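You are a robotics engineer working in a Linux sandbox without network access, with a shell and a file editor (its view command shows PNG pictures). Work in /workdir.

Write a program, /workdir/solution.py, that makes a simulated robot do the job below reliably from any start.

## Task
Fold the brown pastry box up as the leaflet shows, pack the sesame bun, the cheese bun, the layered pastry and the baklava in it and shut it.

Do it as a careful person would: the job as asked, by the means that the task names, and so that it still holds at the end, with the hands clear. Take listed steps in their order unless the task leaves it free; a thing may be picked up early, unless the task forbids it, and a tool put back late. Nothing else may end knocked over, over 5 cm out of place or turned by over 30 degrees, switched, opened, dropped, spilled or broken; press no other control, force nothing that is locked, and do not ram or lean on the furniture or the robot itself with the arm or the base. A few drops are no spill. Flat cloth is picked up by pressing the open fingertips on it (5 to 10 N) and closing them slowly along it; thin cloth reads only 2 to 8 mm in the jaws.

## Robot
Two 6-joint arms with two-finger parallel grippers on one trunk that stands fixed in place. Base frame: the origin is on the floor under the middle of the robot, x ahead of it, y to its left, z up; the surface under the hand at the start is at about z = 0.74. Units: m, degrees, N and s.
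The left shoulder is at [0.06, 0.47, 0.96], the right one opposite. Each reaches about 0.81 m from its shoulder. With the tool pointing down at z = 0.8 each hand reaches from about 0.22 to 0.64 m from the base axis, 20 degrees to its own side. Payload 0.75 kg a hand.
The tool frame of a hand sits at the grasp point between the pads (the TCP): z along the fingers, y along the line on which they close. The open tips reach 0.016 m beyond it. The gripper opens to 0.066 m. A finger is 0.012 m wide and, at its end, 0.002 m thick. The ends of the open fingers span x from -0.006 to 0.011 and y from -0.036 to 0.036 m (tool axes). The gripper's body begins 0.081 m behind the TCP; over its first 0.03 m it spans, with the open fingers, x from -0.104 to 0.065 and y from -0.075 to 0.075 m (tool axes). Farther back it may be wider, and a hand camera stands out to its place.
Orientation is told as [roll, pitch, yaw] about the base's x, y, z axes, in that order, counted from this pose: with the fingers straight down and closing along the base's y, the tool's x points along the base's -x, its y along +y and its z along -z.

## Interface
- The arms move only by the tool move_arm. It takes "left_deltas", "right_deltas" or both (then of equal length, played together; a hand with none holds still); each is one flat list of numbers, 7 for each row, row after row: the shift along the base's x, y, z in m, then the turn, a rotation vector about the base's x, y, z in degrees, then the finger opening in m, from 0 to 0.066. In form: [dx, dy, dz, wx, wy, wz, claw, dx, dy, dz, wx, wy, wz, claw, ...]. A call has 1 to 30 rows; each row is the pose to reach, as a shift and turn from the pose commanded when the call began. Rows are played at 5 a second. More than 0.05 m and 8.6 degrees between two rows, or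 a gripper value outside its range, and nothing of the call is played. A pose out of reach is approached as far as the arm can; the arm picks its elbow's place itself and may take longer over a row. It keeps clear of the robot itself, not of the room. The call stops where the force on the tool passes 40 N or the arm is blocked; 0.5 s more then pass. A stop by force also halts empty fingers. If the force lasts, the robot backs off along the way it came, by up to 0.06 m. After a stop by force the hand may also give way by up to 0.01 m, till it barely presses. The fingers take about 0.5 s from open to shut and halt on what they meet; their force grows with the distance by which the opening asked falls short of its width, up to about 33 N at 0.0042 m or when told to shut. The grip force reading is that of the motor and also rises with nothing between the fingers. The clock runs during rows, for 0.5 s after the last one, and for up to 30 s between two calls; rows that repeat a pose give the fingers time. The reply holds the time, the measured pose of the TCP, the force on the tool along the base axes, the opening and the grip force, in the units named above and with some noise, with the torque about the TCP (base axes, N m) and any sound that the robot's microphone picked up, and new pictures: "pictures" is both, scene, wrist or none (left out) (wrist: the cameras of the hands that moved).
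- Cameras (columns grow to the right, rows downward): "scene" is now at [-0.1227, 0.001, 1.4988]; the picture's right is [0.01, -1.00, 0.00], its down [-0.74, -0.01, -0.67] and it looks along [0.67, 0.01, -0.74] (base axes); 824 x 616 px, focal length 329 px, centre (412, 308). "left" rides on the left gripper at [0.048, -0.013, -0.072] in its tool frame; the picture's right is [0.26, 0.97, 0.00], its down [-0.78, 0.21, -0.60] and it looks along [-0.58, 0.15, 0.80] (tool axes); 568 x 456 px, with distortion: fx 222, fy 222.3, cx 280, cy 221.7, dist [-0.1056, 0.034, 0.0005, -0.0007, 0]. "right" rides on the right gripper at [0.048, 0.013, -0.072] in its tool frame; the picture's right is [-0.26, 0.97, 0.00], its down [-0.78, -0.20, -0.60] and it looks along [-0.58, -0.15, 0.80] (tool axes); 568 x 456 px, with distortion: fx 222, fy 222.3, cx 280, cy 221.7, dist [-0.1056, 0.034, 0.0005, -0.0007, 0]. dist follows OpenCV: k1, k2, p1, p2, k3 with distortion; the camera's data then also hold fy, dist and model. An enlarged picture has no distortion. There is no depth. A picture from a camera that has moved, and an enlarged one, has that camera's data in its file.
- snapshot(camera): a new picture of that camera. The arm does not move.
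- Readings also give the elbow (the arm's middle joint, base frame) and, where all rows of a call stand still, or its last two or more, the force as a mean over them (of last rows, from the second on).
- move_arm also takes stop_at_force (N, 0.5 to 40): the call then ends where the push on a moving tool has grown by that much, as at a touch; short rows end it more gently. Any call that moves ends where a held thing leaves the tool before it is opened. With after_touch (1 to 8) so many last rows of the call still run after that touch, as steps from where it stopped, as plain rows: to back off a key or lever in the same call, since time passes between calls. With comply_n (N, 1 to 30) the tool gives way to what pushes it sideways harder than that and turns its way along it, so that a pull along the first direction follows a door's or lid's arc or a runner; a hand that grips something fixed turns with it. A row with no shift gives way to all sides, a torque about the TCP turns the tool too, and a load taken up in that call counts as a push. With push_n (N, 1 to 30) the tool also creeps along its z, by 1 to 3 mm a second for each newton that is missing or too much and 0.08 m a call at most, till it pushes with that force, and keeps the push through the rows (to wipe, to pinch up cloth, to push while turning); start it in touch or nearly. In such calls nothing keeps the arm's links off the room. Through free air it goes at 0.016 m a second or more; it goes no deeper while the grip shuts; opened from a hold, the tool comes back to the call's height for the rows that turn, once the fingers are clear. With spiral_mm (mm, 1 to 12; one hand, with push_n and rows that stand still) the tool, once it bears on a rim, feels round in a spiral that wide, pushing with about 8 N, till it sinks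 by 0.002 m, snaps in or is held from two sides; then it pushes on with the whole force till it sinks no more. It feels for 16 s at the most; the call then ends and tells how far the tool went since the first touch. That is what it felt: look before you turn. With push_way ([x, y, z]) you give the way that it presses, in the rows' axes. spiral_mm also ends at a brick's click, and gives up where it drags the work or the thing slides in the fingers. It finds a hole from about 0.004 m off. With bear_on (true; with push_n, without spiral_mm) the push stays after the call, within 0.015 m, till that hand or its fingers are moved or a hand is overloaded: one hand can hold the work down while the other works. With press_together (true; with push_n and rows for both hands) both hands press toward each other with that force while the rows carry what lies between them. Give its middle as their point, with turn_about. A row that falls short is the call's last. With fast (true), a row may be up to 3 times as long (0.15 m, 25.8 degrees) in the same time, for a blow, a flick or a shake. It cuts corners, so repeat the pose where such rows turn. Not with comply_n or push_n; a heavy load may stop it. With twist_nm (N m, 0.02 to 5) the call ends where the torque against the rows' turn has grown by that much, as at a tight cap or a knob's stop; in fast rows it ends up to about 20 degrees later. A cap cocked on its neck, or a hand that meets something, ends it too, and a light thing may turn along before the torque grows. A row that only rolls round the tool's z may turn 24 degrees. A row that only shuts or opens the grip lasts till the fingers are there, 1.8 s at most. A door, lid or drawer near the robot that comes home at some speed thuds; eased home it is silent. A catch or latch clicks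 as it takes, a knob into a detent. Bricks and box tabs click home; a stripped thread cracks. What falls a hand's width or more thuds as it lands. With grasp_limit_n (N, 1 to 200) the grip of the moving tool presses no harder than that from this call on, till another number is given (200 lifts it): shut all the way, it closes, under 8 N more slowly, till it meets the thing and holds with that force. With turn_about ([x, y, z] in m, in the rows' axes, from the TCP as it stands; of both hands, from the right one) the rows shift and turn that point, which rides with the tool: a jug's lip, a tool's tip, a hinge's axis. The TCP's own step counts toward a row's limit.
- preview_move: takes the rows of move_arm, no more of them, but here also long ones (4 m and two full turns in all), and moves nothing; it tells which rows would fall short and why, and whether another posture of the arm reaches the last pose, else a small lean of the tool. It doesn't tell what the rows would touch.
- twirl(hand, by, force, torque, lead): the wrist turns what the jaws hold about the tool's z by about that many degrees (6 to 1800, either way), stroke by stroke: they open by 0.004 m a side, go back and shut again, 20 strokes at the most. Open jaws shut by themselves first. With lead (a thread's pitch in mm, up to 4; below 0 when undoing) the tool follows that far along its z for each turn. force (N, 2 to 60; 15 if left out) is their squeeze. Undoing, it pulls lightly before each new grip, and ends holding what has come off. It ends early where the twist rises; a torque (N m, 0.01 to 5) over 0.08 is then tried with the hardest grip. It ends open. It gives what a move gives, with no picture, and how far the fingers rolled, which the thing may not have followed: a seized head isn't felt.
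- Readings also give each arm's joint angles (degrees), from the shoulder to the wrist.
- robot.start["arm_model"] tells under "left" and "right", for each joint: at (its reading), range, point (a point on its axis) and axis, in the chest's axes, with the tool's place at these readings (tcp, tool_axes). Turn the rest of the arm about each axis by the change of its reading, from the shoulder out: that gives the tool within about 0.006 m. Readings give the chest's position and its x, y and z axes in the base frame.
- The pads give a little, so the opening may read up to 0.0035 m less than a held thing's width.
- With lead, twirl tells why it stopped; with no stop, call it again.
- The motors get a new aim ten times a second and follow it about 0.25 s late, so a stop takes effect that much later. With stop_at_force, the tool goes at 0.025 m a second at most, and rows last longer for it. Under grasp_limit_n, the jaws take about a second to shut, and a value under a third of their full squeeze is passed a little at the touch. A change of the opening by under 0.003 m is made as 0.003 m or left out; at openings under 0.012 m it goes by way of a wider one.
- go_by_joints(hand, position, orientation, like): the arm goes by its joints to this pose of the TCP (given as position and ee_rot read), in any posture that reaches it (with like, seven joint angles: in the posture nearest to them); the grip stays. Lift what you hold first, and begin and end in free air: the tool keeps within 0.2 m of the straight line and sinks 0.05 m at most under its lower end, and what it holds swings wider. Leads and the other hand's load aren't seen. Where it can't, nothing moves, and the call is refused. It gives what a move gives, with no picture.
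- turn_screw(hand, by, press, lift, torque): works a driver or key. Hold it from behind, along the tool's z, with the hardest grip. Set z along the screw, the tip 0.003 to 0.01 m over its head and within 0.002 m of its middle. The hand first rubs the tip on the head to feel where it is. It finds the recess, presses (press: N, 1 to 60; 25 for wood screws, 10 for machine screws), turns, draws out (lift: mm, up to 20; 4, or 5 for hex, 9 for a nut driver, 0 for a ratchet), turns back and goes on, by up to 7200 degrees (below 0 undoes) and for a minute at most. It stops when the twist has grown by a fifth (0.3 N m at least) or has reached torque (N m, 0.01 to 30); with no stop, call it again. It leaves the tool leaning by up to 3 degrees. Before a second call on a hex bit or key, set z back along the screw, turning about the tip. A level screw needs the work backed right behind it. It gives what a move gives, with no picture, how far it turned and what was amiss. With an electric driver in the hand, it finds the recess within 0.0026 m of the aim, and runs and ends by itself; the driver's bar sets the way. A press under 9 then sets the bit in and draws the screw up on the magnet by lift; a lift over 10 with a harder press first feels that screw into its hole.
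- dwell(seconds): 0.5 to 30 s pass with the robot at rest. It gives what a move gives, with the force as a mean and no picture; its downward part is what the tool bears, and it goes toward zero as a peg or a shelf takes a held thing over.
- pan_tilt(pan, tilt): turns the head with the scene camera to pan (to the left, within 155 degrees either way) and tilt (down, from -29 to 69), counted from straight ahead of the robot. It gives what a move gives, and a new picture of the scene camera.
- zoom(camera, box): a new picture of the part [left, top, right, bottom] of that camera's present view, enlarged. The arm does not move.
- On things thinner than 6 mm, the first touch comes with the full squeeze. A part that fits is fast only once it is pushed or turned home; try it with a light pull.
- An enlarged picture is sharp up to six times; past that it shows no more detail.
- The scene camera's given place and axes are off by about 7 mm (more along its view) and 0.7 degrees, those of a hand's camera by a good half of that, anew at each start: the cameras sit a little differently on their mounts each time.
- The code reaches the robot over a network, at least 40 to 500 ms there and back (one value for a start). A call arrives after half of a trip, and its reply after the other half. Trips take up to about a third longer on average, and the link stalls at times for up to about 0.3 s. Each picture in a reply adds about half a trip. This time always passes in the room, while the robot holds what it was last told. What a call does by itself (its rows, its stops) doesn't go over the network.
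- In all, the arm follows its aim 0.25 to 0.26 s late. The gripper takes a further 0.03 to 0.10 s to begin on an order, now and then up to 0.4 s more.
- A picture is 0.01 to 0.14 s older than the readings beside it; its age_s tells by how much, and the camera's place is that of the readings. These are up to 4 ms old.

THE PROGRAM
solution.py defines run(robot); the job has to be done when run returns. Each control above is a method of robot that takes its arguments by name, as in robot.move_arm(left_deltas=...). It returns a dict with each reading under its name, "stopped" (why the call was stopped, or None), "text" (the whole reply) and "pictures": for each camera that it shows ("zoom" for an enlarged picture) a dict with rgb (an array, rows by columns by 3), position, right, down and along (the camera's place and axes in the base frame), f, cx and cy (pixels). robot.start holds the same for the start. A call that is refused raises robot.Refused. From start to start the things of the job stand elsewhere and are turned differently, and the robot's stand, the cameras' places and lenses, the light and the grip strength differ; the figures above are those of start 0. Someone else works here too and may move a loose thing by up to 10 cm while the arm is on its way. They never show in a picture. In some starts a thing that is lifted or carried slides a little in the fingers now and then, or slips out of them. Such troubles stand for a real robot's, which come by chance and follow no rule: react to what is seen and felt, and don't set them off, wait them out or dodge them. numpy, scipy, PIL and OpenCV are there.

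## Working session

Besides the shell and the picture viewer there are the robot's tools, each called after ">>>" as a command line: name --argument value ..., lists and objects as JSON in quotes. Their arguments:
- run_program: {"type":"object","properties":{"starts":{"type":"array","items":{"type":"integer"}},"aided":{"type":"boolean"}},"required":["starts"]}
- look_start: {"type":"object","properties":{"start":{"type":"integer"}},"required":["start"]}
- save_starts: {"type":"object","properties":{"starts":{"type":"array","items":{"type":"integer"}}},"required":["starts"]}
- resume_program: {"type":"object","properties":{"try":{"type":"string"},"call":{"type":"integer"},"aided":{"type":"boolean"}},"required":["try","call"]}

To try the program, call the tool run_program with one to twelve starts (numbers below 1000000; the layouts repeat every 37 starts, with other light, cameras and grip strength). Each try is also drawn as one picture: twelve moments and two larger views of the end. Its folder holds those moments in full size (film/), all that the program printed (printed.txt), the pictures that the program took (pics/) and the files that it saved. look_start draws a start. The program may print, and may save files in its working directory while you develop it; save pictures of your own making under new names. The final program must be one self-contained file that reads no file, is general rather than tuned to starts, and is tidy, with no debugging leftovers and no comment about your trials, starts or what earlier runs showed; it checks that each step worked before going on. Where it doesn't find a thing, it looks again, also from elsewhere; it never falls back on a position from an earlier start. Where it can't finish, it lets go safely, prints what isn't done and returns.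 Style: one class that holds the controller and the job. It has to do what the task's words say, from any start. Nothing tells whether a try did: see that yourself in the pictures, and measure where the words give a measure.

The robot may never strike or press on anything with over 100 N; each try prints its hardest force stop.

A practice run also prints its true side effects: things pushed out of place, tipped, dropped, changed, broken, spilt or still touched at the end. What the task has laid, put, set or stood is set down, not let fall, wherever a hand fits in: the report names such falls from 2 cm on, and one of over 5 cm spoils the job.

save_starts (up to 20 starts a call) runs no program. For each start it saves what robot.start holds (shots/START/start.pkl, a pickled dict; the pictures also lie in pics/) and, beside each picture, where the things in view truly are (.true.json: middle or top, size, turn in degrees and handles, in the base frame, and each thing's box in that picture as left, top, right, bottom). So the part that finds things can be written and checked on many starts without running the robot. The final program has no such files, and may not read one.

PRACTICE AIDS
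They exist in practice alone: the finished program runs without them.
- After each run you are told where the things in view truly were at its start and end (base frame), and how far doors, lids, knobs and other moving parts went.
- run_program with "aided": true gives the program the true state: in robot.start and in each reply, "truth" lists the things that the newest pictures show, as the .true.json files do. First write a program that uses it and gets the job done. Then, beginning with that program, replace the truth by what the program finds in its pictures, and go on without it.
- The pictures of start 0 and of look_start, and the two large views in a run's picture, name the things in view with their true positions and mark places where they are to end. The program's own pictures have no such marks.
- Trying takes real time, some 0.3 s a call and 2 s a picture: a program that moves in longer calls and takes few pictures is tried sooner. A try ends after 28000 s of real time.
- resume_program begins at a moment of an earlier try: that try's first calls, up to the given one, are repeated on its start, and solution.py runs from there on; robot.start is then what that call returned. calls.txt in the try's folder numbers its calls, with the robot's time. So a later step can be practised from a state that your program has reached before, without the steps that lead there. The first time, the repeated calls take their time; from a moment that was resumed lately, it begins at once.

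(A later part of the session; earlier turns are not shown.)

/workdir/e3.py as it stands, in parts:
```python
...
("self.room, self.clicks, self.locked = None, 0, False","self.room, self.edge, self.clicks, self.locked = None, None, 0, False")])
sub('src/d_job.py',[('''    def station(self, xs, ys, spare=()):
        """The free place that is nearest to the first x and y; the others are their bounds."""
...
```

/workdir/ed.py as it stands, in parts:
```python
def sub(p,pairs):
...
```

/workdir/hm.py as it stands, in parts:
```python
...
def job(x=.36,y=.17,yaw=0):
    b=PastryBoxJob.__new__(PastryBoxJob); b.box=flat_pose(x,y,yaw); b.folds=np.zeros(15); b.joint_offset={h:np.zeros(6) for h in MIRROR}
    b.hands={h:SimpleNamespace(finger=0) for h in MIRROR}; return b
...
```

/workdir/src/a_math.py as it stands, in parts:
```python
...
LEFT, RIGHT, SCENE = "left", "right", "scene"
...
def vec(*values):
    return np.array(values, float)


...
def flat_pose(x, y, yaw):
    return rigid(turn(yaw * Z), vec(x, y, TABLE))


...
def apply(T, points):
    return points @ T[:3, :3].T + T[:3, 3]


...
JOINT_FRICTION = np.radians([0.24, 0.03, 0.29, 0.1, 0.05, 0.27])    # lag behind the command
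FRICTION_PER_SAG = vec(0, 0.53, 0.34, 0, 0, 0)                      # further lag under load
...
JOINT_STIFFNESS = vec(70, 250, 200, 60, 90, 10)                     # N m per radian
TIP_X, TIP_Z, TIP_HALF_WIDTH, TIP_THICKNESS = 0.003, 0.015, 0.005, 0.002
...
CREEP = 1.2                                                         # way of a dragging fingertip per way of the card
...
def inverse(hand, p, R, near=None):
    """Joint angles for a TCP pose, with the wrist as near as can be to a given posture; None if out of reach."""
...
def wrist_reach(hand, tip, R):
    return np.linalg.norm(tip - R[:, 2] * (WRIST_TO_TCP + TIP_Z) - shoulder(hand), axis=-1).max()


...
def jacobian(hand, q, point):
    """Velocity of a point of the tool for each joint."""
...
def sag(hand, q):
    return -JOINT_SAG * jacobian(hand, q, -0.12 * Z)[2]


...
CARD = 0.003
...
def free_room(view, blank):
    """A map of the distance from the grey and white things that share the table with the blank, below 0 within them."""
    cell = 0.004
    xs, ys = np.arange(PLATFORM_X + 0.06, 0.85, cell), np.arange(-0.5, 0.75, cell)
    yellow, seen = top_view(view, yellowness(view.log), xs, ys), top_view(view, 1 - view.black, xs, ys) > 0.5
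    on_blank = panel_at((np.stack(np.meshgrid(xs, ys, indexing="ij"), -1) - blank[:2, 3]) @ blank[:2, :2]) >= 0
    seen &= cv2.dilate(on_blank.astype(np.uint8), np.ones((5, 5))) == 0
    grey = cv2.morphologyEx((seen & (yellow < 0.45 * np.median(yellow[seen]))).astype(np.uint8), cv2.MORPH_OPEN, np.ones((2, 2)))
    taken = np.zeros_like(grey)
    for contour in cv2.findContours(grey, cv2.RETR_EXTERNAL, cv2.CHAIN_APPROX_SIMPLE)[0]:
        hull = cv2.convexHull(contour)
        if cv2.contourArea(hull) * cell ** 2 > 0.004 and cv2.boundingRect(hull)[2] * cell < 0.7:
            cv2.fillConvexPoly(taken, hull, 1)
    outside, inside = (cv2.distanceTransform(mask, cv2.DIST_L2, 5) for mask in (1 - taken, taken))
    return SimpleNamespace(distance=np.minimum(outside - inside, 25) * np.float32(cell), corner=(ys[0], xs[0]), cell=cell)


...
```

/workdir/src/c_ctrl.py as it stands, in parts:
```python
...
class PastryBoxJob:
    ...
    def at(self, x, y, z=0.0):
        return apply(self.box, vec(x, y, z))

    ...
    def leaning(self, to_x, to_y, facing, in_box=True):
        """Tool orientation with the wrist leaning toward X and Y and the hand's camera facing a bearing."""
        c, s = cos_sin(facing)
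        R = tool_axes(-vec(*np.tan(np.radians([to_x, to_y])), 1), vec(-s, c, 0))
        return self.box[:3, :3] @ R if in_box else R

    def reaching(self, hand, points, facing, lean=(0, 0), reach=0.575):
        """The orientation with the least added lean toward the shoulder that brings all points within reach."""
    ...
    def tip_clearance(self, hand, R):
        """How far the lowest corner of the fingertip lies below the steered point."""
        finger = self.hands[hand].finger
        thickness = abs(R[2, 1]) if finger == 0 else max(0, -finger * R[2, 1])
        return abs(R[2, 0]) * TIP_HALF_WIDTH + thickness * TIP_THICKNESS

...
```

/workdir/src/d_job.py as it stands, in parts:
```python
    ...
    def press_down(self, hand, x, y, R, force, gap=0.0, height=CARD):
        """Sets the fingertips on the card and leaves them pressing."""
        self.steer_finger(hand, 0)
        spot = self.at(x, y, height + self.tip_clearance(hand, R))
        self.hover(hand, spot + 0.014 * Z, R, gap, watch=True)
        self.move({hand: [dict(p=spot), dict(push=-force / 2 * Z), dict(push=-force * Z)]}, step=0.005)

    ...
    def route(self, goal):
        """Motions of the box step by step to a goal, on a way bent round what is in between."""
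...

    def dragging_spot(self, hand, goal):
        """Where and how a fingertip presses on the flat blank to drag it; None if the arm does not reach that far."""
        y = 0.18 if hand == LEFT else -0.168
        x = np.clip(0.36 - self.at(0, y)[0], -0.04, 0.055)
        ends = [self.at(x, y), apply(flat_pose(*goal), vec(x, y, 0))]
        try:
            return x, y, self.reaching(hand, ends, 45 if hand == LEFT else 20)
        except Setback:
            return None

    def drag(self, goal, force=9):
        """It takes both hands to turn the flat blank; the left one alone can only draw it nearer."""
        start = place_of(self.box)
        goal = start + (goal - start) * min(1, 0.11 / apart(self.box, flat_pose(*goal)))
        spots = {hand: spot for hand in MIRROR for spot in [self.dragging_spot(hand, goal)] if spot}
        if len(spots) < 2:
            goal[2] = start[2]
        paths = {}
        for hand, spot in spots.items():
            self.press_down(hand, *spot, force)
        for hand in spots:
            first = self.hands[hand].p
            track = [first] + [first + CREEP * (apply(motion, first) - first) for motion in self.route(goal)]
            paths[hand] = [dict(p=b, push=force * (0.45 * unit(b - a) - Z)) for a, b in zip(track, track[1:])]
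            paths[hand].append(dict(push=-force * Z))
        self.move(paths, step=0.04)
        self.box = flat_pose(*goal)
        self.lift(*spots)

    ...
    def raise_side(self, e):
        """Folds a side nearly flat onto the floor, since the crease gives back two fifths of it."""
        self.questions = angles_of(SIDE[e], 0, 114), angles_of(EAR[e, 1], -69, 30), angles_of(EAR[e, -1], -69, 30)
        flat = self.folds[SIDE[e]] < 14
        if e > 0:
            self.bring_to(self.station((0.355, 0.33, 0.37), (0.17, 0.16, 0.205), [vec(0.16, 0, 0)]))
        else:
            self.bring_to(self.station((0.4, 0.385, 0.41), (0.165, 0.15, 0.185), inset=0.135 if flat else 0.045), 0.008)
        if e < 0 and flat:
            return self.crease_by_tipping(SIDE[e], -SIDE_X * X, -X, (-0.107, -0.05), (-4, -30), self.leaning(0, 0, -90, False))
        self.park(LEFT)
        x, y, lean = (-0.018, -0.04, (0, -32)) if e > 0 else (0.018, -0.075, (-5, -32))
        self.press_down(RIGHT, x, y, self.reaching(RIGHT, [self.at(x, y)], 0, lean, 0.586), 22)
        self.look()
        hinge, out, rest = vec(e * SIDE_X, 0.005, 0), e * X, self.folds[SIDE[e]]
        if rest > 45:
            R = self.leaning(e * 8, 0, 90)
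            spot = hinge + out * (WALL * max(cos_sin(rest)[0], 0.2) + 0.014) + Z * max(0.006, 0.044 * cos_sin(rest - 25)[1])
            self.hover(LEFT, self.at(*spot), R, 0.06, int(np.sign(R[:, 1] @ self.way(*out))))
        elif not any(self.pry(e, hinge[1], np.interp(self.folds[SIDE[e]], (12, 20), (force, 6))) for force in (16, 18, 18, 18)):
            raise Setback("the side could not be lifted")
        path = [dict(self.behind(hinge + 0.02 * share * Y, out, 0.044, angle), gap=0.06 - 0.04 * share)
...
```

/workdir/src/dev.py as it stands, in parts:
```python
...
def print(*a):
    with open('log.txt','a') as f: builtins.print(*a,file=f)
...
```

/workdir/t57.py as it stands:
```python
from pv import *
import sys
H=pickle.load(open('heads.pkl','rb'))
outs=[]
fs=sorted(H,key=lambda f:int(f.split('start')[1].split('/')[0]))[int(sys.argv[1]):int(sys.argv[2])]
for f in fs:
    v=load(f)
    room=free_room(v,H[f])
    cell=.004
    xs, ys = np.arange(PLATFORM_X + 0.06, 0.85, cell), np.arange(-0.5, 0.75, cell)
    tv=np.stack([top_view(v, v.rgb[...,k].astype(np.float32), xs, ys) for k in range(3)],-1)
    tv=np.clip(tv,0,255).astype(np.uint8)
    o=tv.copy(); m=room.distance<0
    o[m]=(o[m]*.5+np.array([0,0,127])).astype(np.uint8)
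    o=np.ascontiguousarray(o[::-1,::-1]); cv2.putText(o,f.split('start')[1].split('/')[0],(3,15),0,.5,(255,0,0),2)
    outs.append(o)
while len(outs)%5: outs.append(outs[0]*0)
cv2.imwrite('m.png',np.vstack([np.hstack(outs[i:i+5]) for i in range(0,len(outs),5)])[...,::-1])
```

View /workdir/m.png

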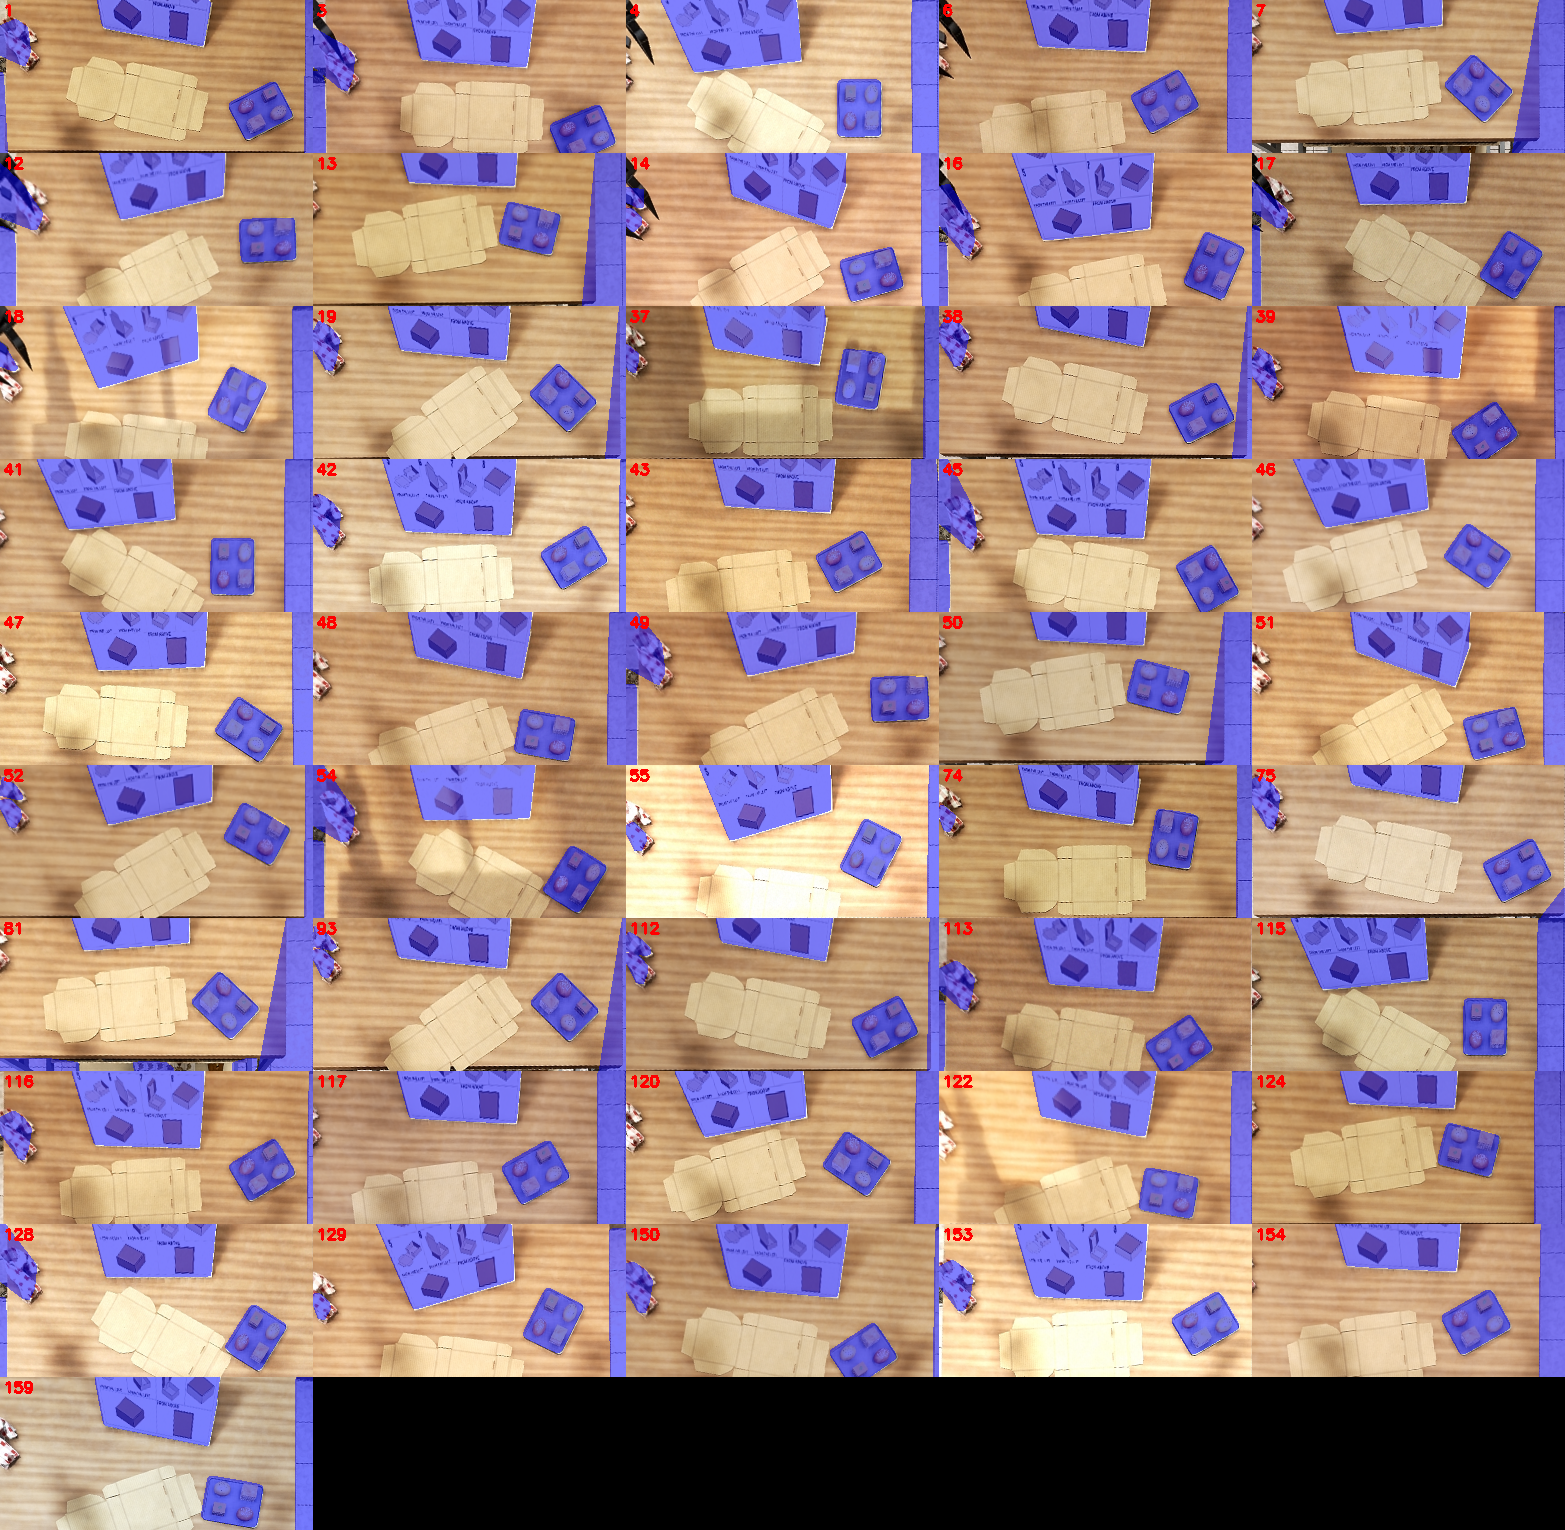

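```bash
cd /workdir; grep -v "^shot" runs/093_start153/log.txt | cut -c1-220 | head -60
```

```text
===== s0 call 0 t 0.0
SETTLE left [ 1.9 -4.1  2.3]
SETTLE left [-3.8  3.   1.2]
SETTLE left [ 1.6  0.9 -3.9]
SETTLE left [-1.8 -3.3  1. ]
  > look:calibrate [11] true [0.357, 0.152, 0.741] 4.0 tilt 0 est-true [-8.7 -5.5] 3.0 q 0.99 
SETTLE right [-3.1 -2.5  0.6]
SETTLE right [ 5.7  1.2 -0.6]
  > look:calibrate [19] true [0.357, 0.152, 0.741] 4.0 tilt 0 est-true [-1.5  2.7] 3.9 q 0.99 
cal cost 24.1 [0.5 0.7 1.4 1.3 2.6 1.1 1.7 1.3 1.4 1.3 1.8 0.9 1.1]
left [-1.6 -0.2  0.3  2.3  1.7  1.4] [-0.4  5.2  2.8  0.2 -0.1 -0.1]
right [-0.7 -0.5  0.4  2.7 -0.6  2. ] [-2.7 -0.9 -2.4 -0.2  0.4  0.4]
scene [-1.1  4.9 -0.2  0.3 -0.8 -0.8]
  > cal [19] true [0.357, 0.152, 0.741] 4.0 tilt 0 est-true [-1.5  2.7] 3.9  
edge 0.218
===== s1 call 19 t 71.1
  bring_to [360. 205.   0.] from [355.5 154.7   3.9]
SETTLE left [0.6 3.6 4.3]
  > look:confirm_box [21] true [0.357, 0.152, 0.741] 4.0 tilt 0 est-true [-1.5  2.7] 3.8 q 0.99 
[22] hover:1081 l B [ 15.5 178.1  13. ] err [-1.  -1.9 -4. ] F [ 1.1 -0.4  1.1] g 0.0 q [ 26  21 125  -2  32  72]
[23] press_down:1096 l B [ 15.7 178.6   3.7] err [-0.8 -1.4  0.7] F [-7.5  3.6 32.3] g 0.0 q [ 26  23 125  -2  30  72]
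  > look:confirm_box [25] true [0.357, 0.152, 0.742] 4.0 tilt 0 est-true [-1.6  2.7] 3.8 q 0.99 
[26] hover:1081 r B [  -7.9 -166.2   19. ] err [-1.4  1.8  1.7] F [ 0.6 -1.2  1.3] g 0.0 q [57 51 66 -3 61 31]
[27] press_down:1096 r B [  -7.5 -165.8    5.3] err [-1.   2.2  2.1] F [-0.4 -1.6 13.8] g 0.0 q [57 52 66 -3 60 31]
[27] drag:1143 l B [ 15.9 178.7   3.8] err [-0.6 -1.4  0.8] F [-6.3  3.4 30.9] g 0.0 q [ 25  23 125  -2  30  71]
[27] drag:1143 r B [  -7.5 -165.8    5.3] err [-1.   2.2  2.1] F [-0.4 -1.6 13.8] g 0.0 q [57 52 66 -3 60 31]
Starting over, as the right hand cannot go to [0.4 0.1 0.7].
[28] let_go:885 r B [ -12.  -166.    30.9] err [-4.7  3.1 -2.4] F [ 2.8  3.2 -1.9] g 13.9 q [58 49 66 -2 63 31]
STOPPED stopped in row 2 (left hand): the force on the tool passed its limit at 40 N (the readings are from after the stop); the commanded pose is now the measured one []
[31] let_go:885 l B [ 15.2 179.5   4.2] err [0. 0. 0.] F [ 0.6 -0.5 -1.5] g 9.2 q [ 25  23 125  -2  31  72]
[32] let_go:885 l B [ 15.5 178.2   4.2] err [ 0.2 -1.3 -0. ] F [ 0.6  0.5 -0.6] g 23.1 q [ 25  23 125  -2  31  72]
SETTLE left [ 5.7 -1.8  0.8]
  > look:take_stock [36] true [0.36, 0.149, 0.742] 3.0 tilt 0 est-true [-1.8  2.3] 3.2 q 0.99 S+=0?/1
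  bring_to [360. 205.   0.] from [358.2 151.3   3.2]
SETTLE left [-3.1 -4.3  3.8]
  > look:confirm_box [38] true [0.36, 0.149, 0.742] 3.0 tilt 0 est-true [-1.8  2.3] 3.2 q 0.99 S+=0/1
[39] hover:1081 l B [ 11.5 180.7  17.9] err [-0.2  0.6  0.9] F [ 0.7 -0.6  1.1] g 0.0 q [ 26  21 125  -2  33  71]
[40] press_down:1096 l B [ 11.4 180.7   3.6] err [-0.3  0.7  0.6] F [-0.5 -1.  17.4] g 0.0 q [ 26  23 125  -2  30  71]
  > look:confirm_box [42] true [0.36, 0.149, 0.742] 3.0 tilt 0 est-true [-1.6  2.2] 3.2 q 0.99 S+=0/1
[43] hover:1081 r B [  -8.3 -167.7   18.6] err [-0.6  0.3  1.3] F [0.9 0.4 1.7] g 0.0 q [57 50 66 -3 61 31]
[44] press_down:1096 r B [  -8.2 -168.2    5.5] err [-0.6 -0.3  2.2] F [ 1.8  0.3 17. ] g 0.0 q [57 51 67 -3 59 31]
[44] drag:1143 l B [ 11.4 180.8   3.5] err [-0.2  0.8  0.5] F [ 0.9 -0.1 17.4] g 0.0 q [ 26  23 125  -2  30  71]
[44] drag:1143 r B [  -8.2 -168.2    5.5] err [-0.6 -0.3  2.2] F [ 1.8  0.3 17. ] g 0.0 q [57 51 67 -3 59 31]
Starting over, as the right hand cannot go to [0.4 0.1 0.7].
[45] let_go:885 r B [ -12.  -168.9   30.4] err [-3.5  0.3 -2.9] F [ 2.8  2.8 -2.5] g 13.9 q [57 49 67 -2 62 31]
[48] let_go:885 l B [ 10.  183.8  30.4] err [-1.6  3.7 -2.6] F [-1.4 -0.  -2. ] g 13.9 q [ 25  18 125  -2  35  71]
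  > look:take_stock [52] true [0.358, 0.152, 0.742] 3.0 tilt 0 est-true [-1.7  1.9] 3.5 q 0.99 S+=0?/1
  bring_to [360. 205.   0.] from [356.3 153.9   3.5]
SETTLE left [ 1.9  3.  -1.6]
  > look:confirm_box [54] true [0.358, 0.152, 0.742] 3.0 tilt 0 est-true [-1.6  2. ] 3.5 q 0.99 S+=0/1
[55] hover:1081 l B [ 13.5 178.5  21.2] err [-1.  -1.4  4.2] F [ 1.8 -0.3  2. ] g 0.0 q [ 26  20 125  -3  33  72]
[56] press_down:1096 l B [ 12.3 178.2   4.1] err [-2.2 -1.7  1.1] F [-0.2 -0.7  8.6] g 0.0 q [ 26  23 125  -3  30  72]
SETTLE right [0.6 1.9 2.6]
  > look:confirm_box [58] true [0.358, 0.152, 0.742] 3.0 tilt 0 est-true [-1.5  2. ] 3.5 q 0.99 S+=0/1
[59] hover:1081 r B [  -9.8 -171.1   16.5] err [-3.3 -3.2 -0.9] F [0.2 0.7 1.4] g 0.0 q [57 49 70 -2 58 31]
[60] press_down:1096 r B [ -10.6 -172.3    5.4] err [-4.1 -4.3  2. ] F [-6.4 -8.5 22.5] g 0.0 q [57 50 70 -2 57 31]
[61] drag:1143 l B [ 34.4 243.8   4.1] err [-1.   4.3  1.1] F [-2.9  6.3 12.8] g 0.0 q [ 14  23 126  -3  30  61]
[61] drag:1143 r B [  -7.8 -107.2    5.7] err [ 3.  -1.   2.3] F [3.6 4.9 5.2] g 0.0 q [61 62 45 -3 68 35]
  > look:bring_to [64] true [0.365, 0.211, 0.742] 1.0 tilt 0 est-true [-0.7  2.6] 0.7 q 0.99 S+=0?/1
SETTLE right [-1.6 -4.7 -5.9]
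```

```bash
cd /workdir; grep -v "^shot" runs/093_start153/log.txt | cut -c1-260 | sed -n 61,80p; sed -n 95,172p src/a_math.py; grep -h "bring_to \[" runs/08[29]*/log.txt runs/09*/log.txt | awk '{print $2,$3}' | sort | uniq -c | sort -k2,3 | head -60
```

```text
  > look:confirm_box [67] true [0.365, 0.211, 0.742] 1.0 tilt 0 est-true [-1.1  2.5] 0.7 q 0.99 S+=0/1
[68] hover:1081 r B [-17.7 -36.8  21.7] err [-0.   3.2  3.2] F [-4.4 -8.2  1.8] g 0.0 q [62 68 39 21 41 43]
STOPPED None ['right hand out of reach, approached as far as the arm can: row 4 (row 4: joint 2 at its end (1 is at the shoulder); short by 0.011 m and 1.0 degrees)']
[69] press_down:1096 r B [-16.6 -37.4   5.7] err [0. 0. 0.] F [2.  1.9 7.6] g 0.0 q [62 70 39 22 39 43]
Starting over, as the arm fell short.
[70] let_go:885 r B [ -6.8 -32.5  77. ] err [11.3 23.4 47.7] F [ 5.1  7.9 -1.1] g 13.9 q [61 61 45 25 37 40]
SETTLE right [12.  17.4 46.7]
  > look:take_stock [74] true [0.365, 0.211, 0.742] 1.0 tilt 0 est-true [-0.8  3.2] 0.7 q 0.99 S+=0?/1
  bring_to [360. 205.   0.] from [364.2 214.2   0.7]
SETTLE right [-5.2  0.8  0.2]
  > look:confirm_box [76] true [0.365, 0.211, 0.742] 1.0 tilt 0 est-true [-0.5  3.2] 0.8 q 0.99 S+=0/1
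[77] hover:1081 r B [-22.  -38.   18.4] err [-3.6  2.  -0.2] F [-5.4 -7.7  1.5] g 0.0 q [62 67 41 21 39 43]
STOPPED None ['right hand out of reach, approached as far as the arm can: row 5 (row 5: joint 2 at its end (1 is at the shoulder); short by 0.023 m and 3.0 degrees)']
[78] press_down:1096 r B [-21.7 -37.9   5.6] err [0. 0. 0.] F [ 4.1  9.2 14.4] g 0.0 q [62 68 42 23 36 41]
Starting over, as the arm fell short.
[79] let_go:885 r B [-16.2 -45.4  50.6] err [ 7.3 11.2 21.6] F [ 4.6  7.8 -2. ] g 13.9 q [62 60 51 26 34 38]
SETTLE right [ 5.5 11.5 20.4]
  > look:take_stock [83] true [0.366, 0.21, 0.742] 1.0 tilt 0 est-true [-1.2  2.7] 0.8 q 0.99 S+=0?/1
  bring_to [360. 205.   0.] from [364.8 212.7   0.8]
SETTLE right [-2.2 -2.8  0.8]

# ---------------------------------------------------------------- arm model

TOOL_DOWN = np.diag([-1.0, 1.0, -1.0])
UPPER_ARM, FOREARM, WRIST_TO_TCP = vec(0.06, 0, 0.3), 0.3, 0.1997
JOINT_RANGE = np.radians([[-175, 175], [-104, 70], [2, 178], [-175, 175], [-105, 126], [-175, 175]])
JOINT_FRICTION = np.radians([0.24, 0.03, 0.29, 0.1, 0.05, 0.27])    # lag behind the command
FRICTION_PER_SAG = vec(0, 0.53, 0.34, 0, 0, 0)                      # further lag under load
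JOINT_SAG = np.radians([0, 2.64, 1.47, 5.71, 3.12, 0])              # per metre of the hand's lever
JOINT_STIFFNESS = vec(70, 250, 200, 60, 90, 10)                     # N m per radian
TIP_X, TIP_Z, TIP_HALF_WIDTH, TIP_THICKNESS = 0.003, 0.015, 0.005, 0.002
FULL_GAP = 0.066
CREEP = 1.2                                                         # way of a dragging fingertip per way of the card
HAND_CORNERS = np.array([(x, side * y, -behind) for side in (1, -1) for x, y, behind in (      # from the tip
    (0.033, 0.075, 0.097), (-0.033, 0.075, 0.097), (0.065, 0.022, 0.088), (-0.104, 0.023, 0.105), (-0.104, 0.023, 0.16))])


def shoulder(hand):
    return vec(0.06, -0.47 * MIRROR[hand], 0.96)


def forward(hand, q):
    """TCP position and orientation at the given joint angles."""
    m = MIRROR[hand]
    waist = about_z(m * q[0])
    forearm = waist @ about_y(q[1] + q[2])
    R = forearm @ about_z(m * q[3]) @ about_y(q[4]) @ about_z(m * q[5])
    return shoulder(hand) + waist @ about_y(q[1]) @ UPPER_ARM + forearm[:, 2] * FOREARM + R[:, 2] * WRIST_TO_TCP, R


def inverse(hand, p, R, near=None):
    """Joint angles for a TCP pose, with the wrist as near as can be to a given posture; None if out of reach."""
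    m = MIRROR[hand]
    wrist = p - R[:, 2] * WRIST_TO_TCP - shoulder(hand)
    upper, kink = np.linalg.norm(UPPER_ARM), np.arctan2(UPPER_ARM[0], UPPER_ARM[2])
    if np.linalg.norm(wrist) > upper + FOREARM:
        return None
    waist = np.arctan2(wrist[1], wrist[0])
    elbow = np.arccos((wrist @ wrist - upper ** 2 - FOREARM ** 2) / (2 * upper * FOREARM))
    pitch = np.arctan2(np.hypot(*wrist[:2]), wrist[2])
    pitch -= np.arctan2(FOREARM * np.sin(elbow), upper + FOREARM * np.cos(elbow))
    M = (about_z(waist) @ about_y(pitch + elbow)).T @ R
    q = vec(m * waist, pitch - kink, elbow + kink, m * np.arctan2(M[1, 2], M[0, 2]),
            np.arccos(np.clip(M[2, 2], -1, 1)), m * np.arctan2(M[2, 1], -M[2, 0]))
    if near is None:
        return q
    flipped = q + [0, 0, 0, np.pi, -2 * q[4], np.pi]
    options = [near + (c - near + np.pi) % (2 * np.pi) - np.pi for c in (q, flipped)]
    return min(options, key=lambda c: np.abs(c - near).sum())


def wrist_reach(hand, tip, R):
    return np.linalg.norm(tip - R[:, 2] * (WRIST_TO_TCP + TIP_Z) - shoulder(hand), axis=-1).max()


def clear_of_platform(tip, R):
    corners = tip + HAND_CORNERS @ R.T
    return ((corners[:, 0] > PLATFORM_X + 0.015) | (corners[:, 2] > PLATFORM_Z + 0.02)).all()


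def jacobian(hand, q, point):
    """Velocity of a point of the tool for each joint."""
    m = MIRROR[hand]
    waist = about_z(m * q[0])
    forearm = waist @ about_y(q[1] + q[2])
    p, R = forward(hand, q)
    base, wrist = shoulder(hand), p - R[:, 2] * WRIST_TO_TCP
    axes = [m * Z, waist[:, 1], waist[:, 1], m * forearm[:, 2], (forearm @ about_z(m * q[3]))[:, 1], m * R[:, 2]]
    pivots = [base, base, wrist - forearm[:, 2] * FOREARM, wrist, wrist, wrist]
    return np.cross(axes, p + R @ point - np.array(pivots)).T


def sag(hand, q):
    return -JOINT_SAG * jacobian(hand, q, -0.12 * Z)[2]


# ---------------------------------------------------------------- box model

      9 [335. 165.
      1 [340. 150.
      1 [340. 155.
      2 [340. 170.
      3 [340. 190.
      1 [345. 190.
    176 [350. 100.
     34 [350. 140.
     53 [350. 145.
     35 [350. 150.
      4 [350. 155.
      1 [350. 170.
      6 [352. 100.
      1 [352. 140.
      3 [352. 145.
      1 [352. 150.
      1 [355. 160.
     26 [355. 170.
      6 [357. 100.
      2 [357. 140.
      1 [357. 170.
      6 [360. 100.
      2 [360. 150.
      2 [360. 175.
      8 [360. 205.
      1 [367. 130.
      1 [367. 135.
      1 [367. 160.
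      1 [370. 140.
      1 [370. 150.
      4 [380. 200.
      4 [385. 165.
      7 [385. 185.
      1 [385. 200.
      3 [390. 185.
      4 [395. 165.
      9 [395. 170.
     24 [395. 175.
      2 [395. 185.
      1 [395. 195.
     50 [400. 165.
      2 [400. 170.
      1 [410. 160.
      2 [410. 165.
      2 [437. 185.
      1 look:bring_to [102]
      2 look:bring_to [103]
      4 look:bring_to [105]
      1 look:bring_to [110]
      2 look:bring_to [112]
      1 look:bring_to [114]
      1 look:bring_to [119]
      1 look:bring_to [120]
      1 look:bring_to [127]
      1 look:bring_to [129]
      2 look:bring_to [136]
      1 look:bring_to [141]
      2 look:bring_to [145]
      1 look:bring_to [148]
      4 look:bring_to [150]
```

```bash
cd /workdir; cat > t59.py <<'E'
from hm import *
def q2(b,x,y,R,F):
    p=b.at(x,y,CARD+b.tip_clearance(RIGHT,R))
    q=inverse(RIGHT,p-R@vec(TIP_X,0,TIP_Z),R)
    if q is None: return '   none   '
    give=jacobian(RIGHT,q,vec(TIP_X,0,TIP_Z)).T@(-F*Z)/JOINT_STIFFNESS; d=sag(RIGHT,q)
    c=q-d+(JOINT_FRICTION+FRICTION_PER_SAG*abs(d))+give
    return '%4.1f/%4.1f %2.0f'%(np.degrees(q[1]),np.degrees(c[1]),np.degrees(np.arccos(-R[2,2])))
def table(name,xs,ys,f):
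    print(name); print('     '+'  '.join('%12.3f'%y for y in ys))
    for x in xs:
        row=[]
        for y in ys:
            b=job(x,y,0)
            try: row.append(f(b))
            except Setback: row.append('   reach    ')
        print('%.3f'%x,'  '.join(row))
table('far',(.33,.345,.355,.37,.382),(.16,.17,.18,.19,.205,.217),lambda b:q2(b,-.018,-.04,b.reaching(RIGHT,[b.at(-.018,-.04)],0,(0,-32),.586),22))
table('near',(.385,.4,.41,.418,.437),(.15,.165,.175,.185,.193),lambda b:q2(b,.018,-.075,b.reaching(RIGHT,[b.at(.018,-.075)],0,(-5,-32),.586),22))
table('near tip',(.385,.4,.41,.437,.445),(.15,.165,.175,.185,.193),lambda b:q2(b,-.107,-.05,b.leaning(-4,-30,-90),20))
table('ears',(.355,.38,.4,.418),(.17,.19,.215,.233),lambda b:q2(b,0,-.19,b.leaning(0,-28,-90),16))
table('front',(.335,.35,.36,.374),(.125,.145,.165,.179),lambda b:q2(b,-.015,-.118,b.leaning(0,-30,-90),20))
table('drag',(.335,.36,.4,.44),(.145,.165,.19,.205,.23),lambda b:q2(b,np.clip(.36-b.box[0,3],-.04,.055),-.168,b.reaching(RIGHT,[b.at(np.clip(.36-b.box[0,3],-.04,.055),-.168)],20),9))
E
python3 t59.py
```

```text
far
            0.160         0.170         0.180         0.190         0.205         0.217
0.330 55.8/58.4 32  57.7/60.3 32  59.7/62.3 32  61.9/64.5 32  65.8/68.5 32  67.6/70.4 34
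0.345 57.3/59.9 32  59.3/61.9 32  61.4/64.0 32  63.8/66.4 32  67.1/69.8 33  68.1/70.9 36
0.355 58.4/61.0 32  60.4/63.0 32  62.7/65.3 32  65.2/67.9 32  67.8/70.5 34  68.1/70.9 37
0.370 60.2/62.8 32  62.4/65.0 32  64.8/67.5 32  67.7/70.4 32  68.5/71.3 36  69.0/71.8 39
0.382 61.8/64.4 32  64.2/66.8 32  66.9/69.6 32  67.9/70.6 34  68.1/70.9 38  69.0/71.8 41
near
            0.150         0.165         0.175         0.185         0.193
0.385 56.5/59.0 32  59.1/61.6 32  61.0/63.6 32  63.1/65.8 32  65.1/67.7 32
0.400 58.4/61.0 32  61.2/63.9 32  63.4/66.0 32  65.8/68.5 32  67.0/69.7 33
0.410 59.9/62.5 32  62.9/65.5 32  65.2/67.8 32  67.9/70.6 32  68.1/70.9 34
0.418 61.1/63.7 32  64.3/66.9 32  66.8/69.5 32  67.6/70.3 34  68.0/70.8 36
0.437 64.5/67.2 32  67.3/70.0 33  68.1/70.8 35  68.2/71.0 38  68.9/71.7 39
near tip
            0.150         0.165         0.175         0.185         0.193
0.385 48.9/51.1 30  51.2/53.4 30  52.8/55.1 30  54.6/56.9 30  56.1/58.4 30
0.400 49.9/52.1 30  52.3/54.5 30  54.0/56.2 30  55.8/58.1 30  57.3/59.6 30
0.410 50.7/52.9 30  53.1/55.3 30  54.8/57.0 30  56.6/58.9 30  58.2/60.5 30
0.437 52.9/55.1 30  55.4/57.7 30  57.3/59.6 30  59.3/61.6 30  61.0/63.4 30
0.445 53.7/55.9 30  56.2/58.5 30  58.1/60.4 30  60.2/62.5 30  62.0/64.3 30
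ears
            0.170         0.190         0.215         0.233
0.355 41.3/42.7 28  43.4/44.8 28  46.3/47.8 28  48.6/50.1 28
0.380 43.6/45.0 28  45.8/47.2 28  48.7/50.3 28  51.1/52.7 28
0.400 45.6/47.0 28  47.8/49.3 28  50.9/52.5 28  53.4/55.0 28
0.418 47.6/49.0 28  49.9/51.4 28  53.1/54.7 28  55.7/57.4 28
front
            0.125         0.145         0.165         0.179
0.335 41.1/43.0 30  43.3/45.3 30  45.7/47.7 30  47.5/49.5 30
0.350 42.3/44.2 30  44.5/46.5 30  46.9/49.0 30  48.7/50.8 30
0.360 43.1/45.0 30  45.3/47.3 30  47.8/49.8 30  49.6/51.7 30
0.374 44.3/46.3 30  46.6/48.6 30  49.1/51.2 30  51.0/53.1 30
drag
            0.145         0.165         0.190         0.205         0.230
0.335 52.4/52.9  0  56.1/56.6  0  60.2/60.7  1  60.8/61.4  4  61.2/61.8 10
0.360 52.4/52.9  0  56.1/56.6  0  60.2/60.7  1  60.8/61.4  4  61.2/61.8 10
0.400 52.4/52.9  0  56.1/56.6  0  60.2/60.7  1  60.8/61.4  4  61.2/61.8 10
0.440 57.7/58.2  0  60.6/61.1  1  60.5/61.0  7  61.2/61.7 10  61.8/62.4 15
```

```bash
cd /workdir; python3 - <<'E'
from ed import sub
sub('src/d_job.py',[
('''    def dragging_spot(self, hand, goal):
''','''    def dragging_track(self, first, goal):
        return [first] + [first + CREEP * (apply(motion, first) - first) for motion in self.route(goal)]

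    def dragging_spot(self, hand, goal):
'''),
('''        ends = [self.at(x, y), apply(flat_pose(*goal), vec(x, y, 0))]
        try:
            return x, y, self.reaching(hand, ends, 45 if hand == LEFT else 20)
''','''        try:
            return x, y, self.reaching(hand, self.dragging_track(self.at(x, y), goal), 45 if hand == LEFT else 20, reach=0.58)
'''),
('''            first = self.hands[hand].p
            track = [first] + [first + CREEP * (apply(motion, first) - first) for motion in self.route(goal)]
''','''            track = self.dragging_track(self.hands[hand].p, goal)
'''),
('(0.17, 0.16, 0.205), [vec(0.16, 0, 0)]','(0.17, 0.16, 0.195), [vec(0.16, 0, 0)]'),
('''        self.press_down(RIGHT, x, y, self.reaching(RIGHT, [self.at(x, y)], 0, lean, 0.586), 22)
''','''        y = max(y - 1.3 * max(wrist_reach(RIGHT, self.at(x, y), self.leaning(*lean, 0)) - 0.579, 0), -0.086)
        self.press_down(RIGHT, x, y, self.reaching(RIGHT, [self.at(x, y)], 0, lean, 0.583), 22)
''')])
sub('src/a_math.py',[('''        hull = cv2.convexHull(contour)
        if cv2.contourArea(hull) * cell ** 2 > 0.004 and cv2.boundingRect(hull)[2] * cell < 0.7:
''','''        hull = cv2.convexHull(contour)
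        if 0.004 / cell ** 2 < cv2.contourArea(hull) < 2.5 * cv2.contourArea(contour):
''')])
s=open('t59.py').read()
s=s[:s.index("table('far'")]+'''
def hold(b,x,y,lean):
    y = max(y - 1.3 * max(wrist_reach(RIGHT, b.at(x, y), b.leaning(*lean, 0)) - 0.579, 0), -0.086)
    return q2(b,x,y,b.reaching(RIGHT,[b.at(x,y)],0,lean,.583),22)+' %3.0f'%(y*1e3)
table('far',(.33,.345,.355,.37,.382),(.16,.17,.18,.19,.205,.217),lambda b:hold(b,-.018,-.04,(0,-32)))
table('near',(.385,.4,.41,.418,.437),(.15,.165,.175,.185,.193),lambda b:hold(b,.018,-.075,(-5,-32)))
'''
open('t59.py','w').write(s)
E
python3 t59.py; python3 t57.py 0 50; head -40 runs/093_start122/log.txt | cut -c1-200
```

```text
far
            0.160         0.170         0.180         0.190         0.205         0.217
0.330 55.8/58.4 32 -40  57.7/60.3 32 -40  59.7/62.3 32 -40  61.9/64.5 32 -40  65.3/68.0 32 -42  64.8/67.5 32 -56
0.345 57.3/59.9 32 -40  59.3/61.9 32 -40  61.4/64.0 32 -40  63.8/66.4 32 -40  65.0/67.7 32 -50  64.5/67.2 32 -64
0.355 58.4/61.0 32 -40  60.4/63.0 32 -40  62.7/65.3 32 -40  65.2/67.9 32 -40  64.9/67.6 32 -56  64.4/67.1 32 -70
0.370 60.2/62.8 32 -40  62.4/65.0 32 -40  64.8/67.5 32 -40  65.2/67.9 32 -49  64.7/67.4 32 -66  64.3/66.9 32 -79
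0.382 61.8/64.4 32 -40  64.2/66.8 32 -40  65.3/68.0 32 -45  65.1/67.7 32 -57  64.6/67.3 32 -73  64.4/67.1 32 -86
near
            0.150         0.165         0.175         0.185         0.193
0.385 56.5/59.0 32 -75  59.1/61.6 32 -75  61.0/63.6 32 -75  63.1/65.8 32 -75  65.1/67.7 32 -75
0.400 58.4/61.0 32 -75  61.2/63.9 32 -75  63.4/66.0 32 -75  65.5/68.2 32 -76  65.4/68.1 32 -84
0.410 59.9/62.5 32 -75  62.9/65.5 32 -75  65.2/67.8 32 -75  65.5/68.1 32 -84  66.0/68.7 33 -86
0.418 61.1/63.7 32 -75  64.3/66.9 32 -75  65.5/68.2 32 -80  66.5/69.2 32 -86  66.8/69.5 34 -86
0.437 64.5/67.2 32 -75  65.6/68.3 32 -85  67.0/69.7 33 -86  66.9/69.6 36 -86  67.4/70.2 38 -86
===== s0 call 0 t 0.0
shot scene q 0.99 hits 298 None
shot left q 0.88 hits 131 [ 59.  15. 108. -30.  47. 120.]
shot left q 0.70 hits 111 [ 54.  33.  82. -12.  78.  71.]
SETTLE left [ 0.9 -3.1 -0.6]
Starting over, as the left hand's camera does not see the flat box.
shot scene q 0.99 hits 298 None
SETTLE left [-2.3  2.9 -1.1]
shot left q 0.77 hits 114 [ 59.  15. 112. -32.  44. 126.]
shot left q 0.95 hits 145 [ 55.  33.  82. -13.  78.  73.]
Starting over, as the left hand's camera does not see the flat box.
shot scene q 0.99 hits 298 None
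shot left q 0.97 hits 204 [ 50.  24.  93.  -0.  66. 145.]
shot left q 0.95 hits 140 [ 61.  16. 108. -27.  48. 126.]
shot left q 0.89 hits 260 [44. 32. 80. 16. 83. 43.]
shot left q 0.98 hits 178 [ 40.  13. 114.  41.  38. -19.]
shot left q 0.99 hits 157 [ 51.  23.  93.   3.  64. -36.]
shot left q 0.98 hits 161 [56. 34. 76. -8. 87. 71.]
SETTLE left [-2.5 -1.4 -1.5]
  > look:calibrate [29] true [0.322, 0.151, 0.741] 19.0 tilt 0 est-true [-0.8  5.4] 20.0 q 1.00 
shot right q 0.93 hits 244 [ 57.  34.  77.   8.  43. -36.]
shot right q 0.97 hits 291 [ 57.  46.  52.   4.  77. -21.]
shot right q 0.92 hits 104 [ 67.  37.  74. -29.  51.  34.]
shot right q 0.98 hits 224 [57. 28. 93.  9. 21. 13.]
shot right q 1.00 hits 251 [50. 47. 53. 26. 74. 44.]
shot right q 0.98 hits 208 [53. 32. 83. 23. 39. 70.]
  > look:calibrate [37] true [0.322, 0.151, 0.741] 19.0 tilt 0 est-true [-6.4 -0.6] 19.2 q 1.00 
cal cost 30.3 [0.3 1.3 2.2 1.  1.1 1.1 4.3 1.3 0.6 2.8 1.4 1.3 1.3]
left [ 1.6 -0.1  0.3 -2.9 -0.  -1.7] [-2.3  2.8 -1.5  0.5  0.2  0.2]
right [ 0.4  0.1  0.3 -1.3  0.7 -2. ] [ 3.9 -1.  -2.9 -0.1 -0.1 -0.2]
scene [  1.7   6.5 -19.5  -0.6   0.5  -0.7]
  > cal [37] true [0.322, 0.151, 0.741] 19.0 tilt 0 est-true [-6.4 -0.6] 19.2  
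edge 0.214
===== s1 call 37 t 134.3
  bring_to [355. 170.   0.] from [315.6 150.4  19.2]
SETTLE left [0.5 2.6 2.8]
  > look:confirm_box [39] true [0.322, 0.151, 0.741] 19.0 tilt 0 est-true [-6.5 -0.6] 19.2 q 1.00 
[40] hover:1081 l B [ 54.7 179.3  17.6] err [-0.3 -0.7  0.6] F [ 0.7 -0.4  1.4] g 0.0 q [ 26  15 136   3  29  94]
[41] press_down:1096 l B [ 54.2 179.8   4.2] err [-0.9 -0.2  1.2] F [-2.5  3.4 28.5] g 0.0 q [ 26  18 136   3  27  94]
  > look:confirm_box [43] true [0.322, 0.151, 0.742] 19.0 tilt 0 est-true [-6.3 -0.6] 19.2 q 0.97 
```

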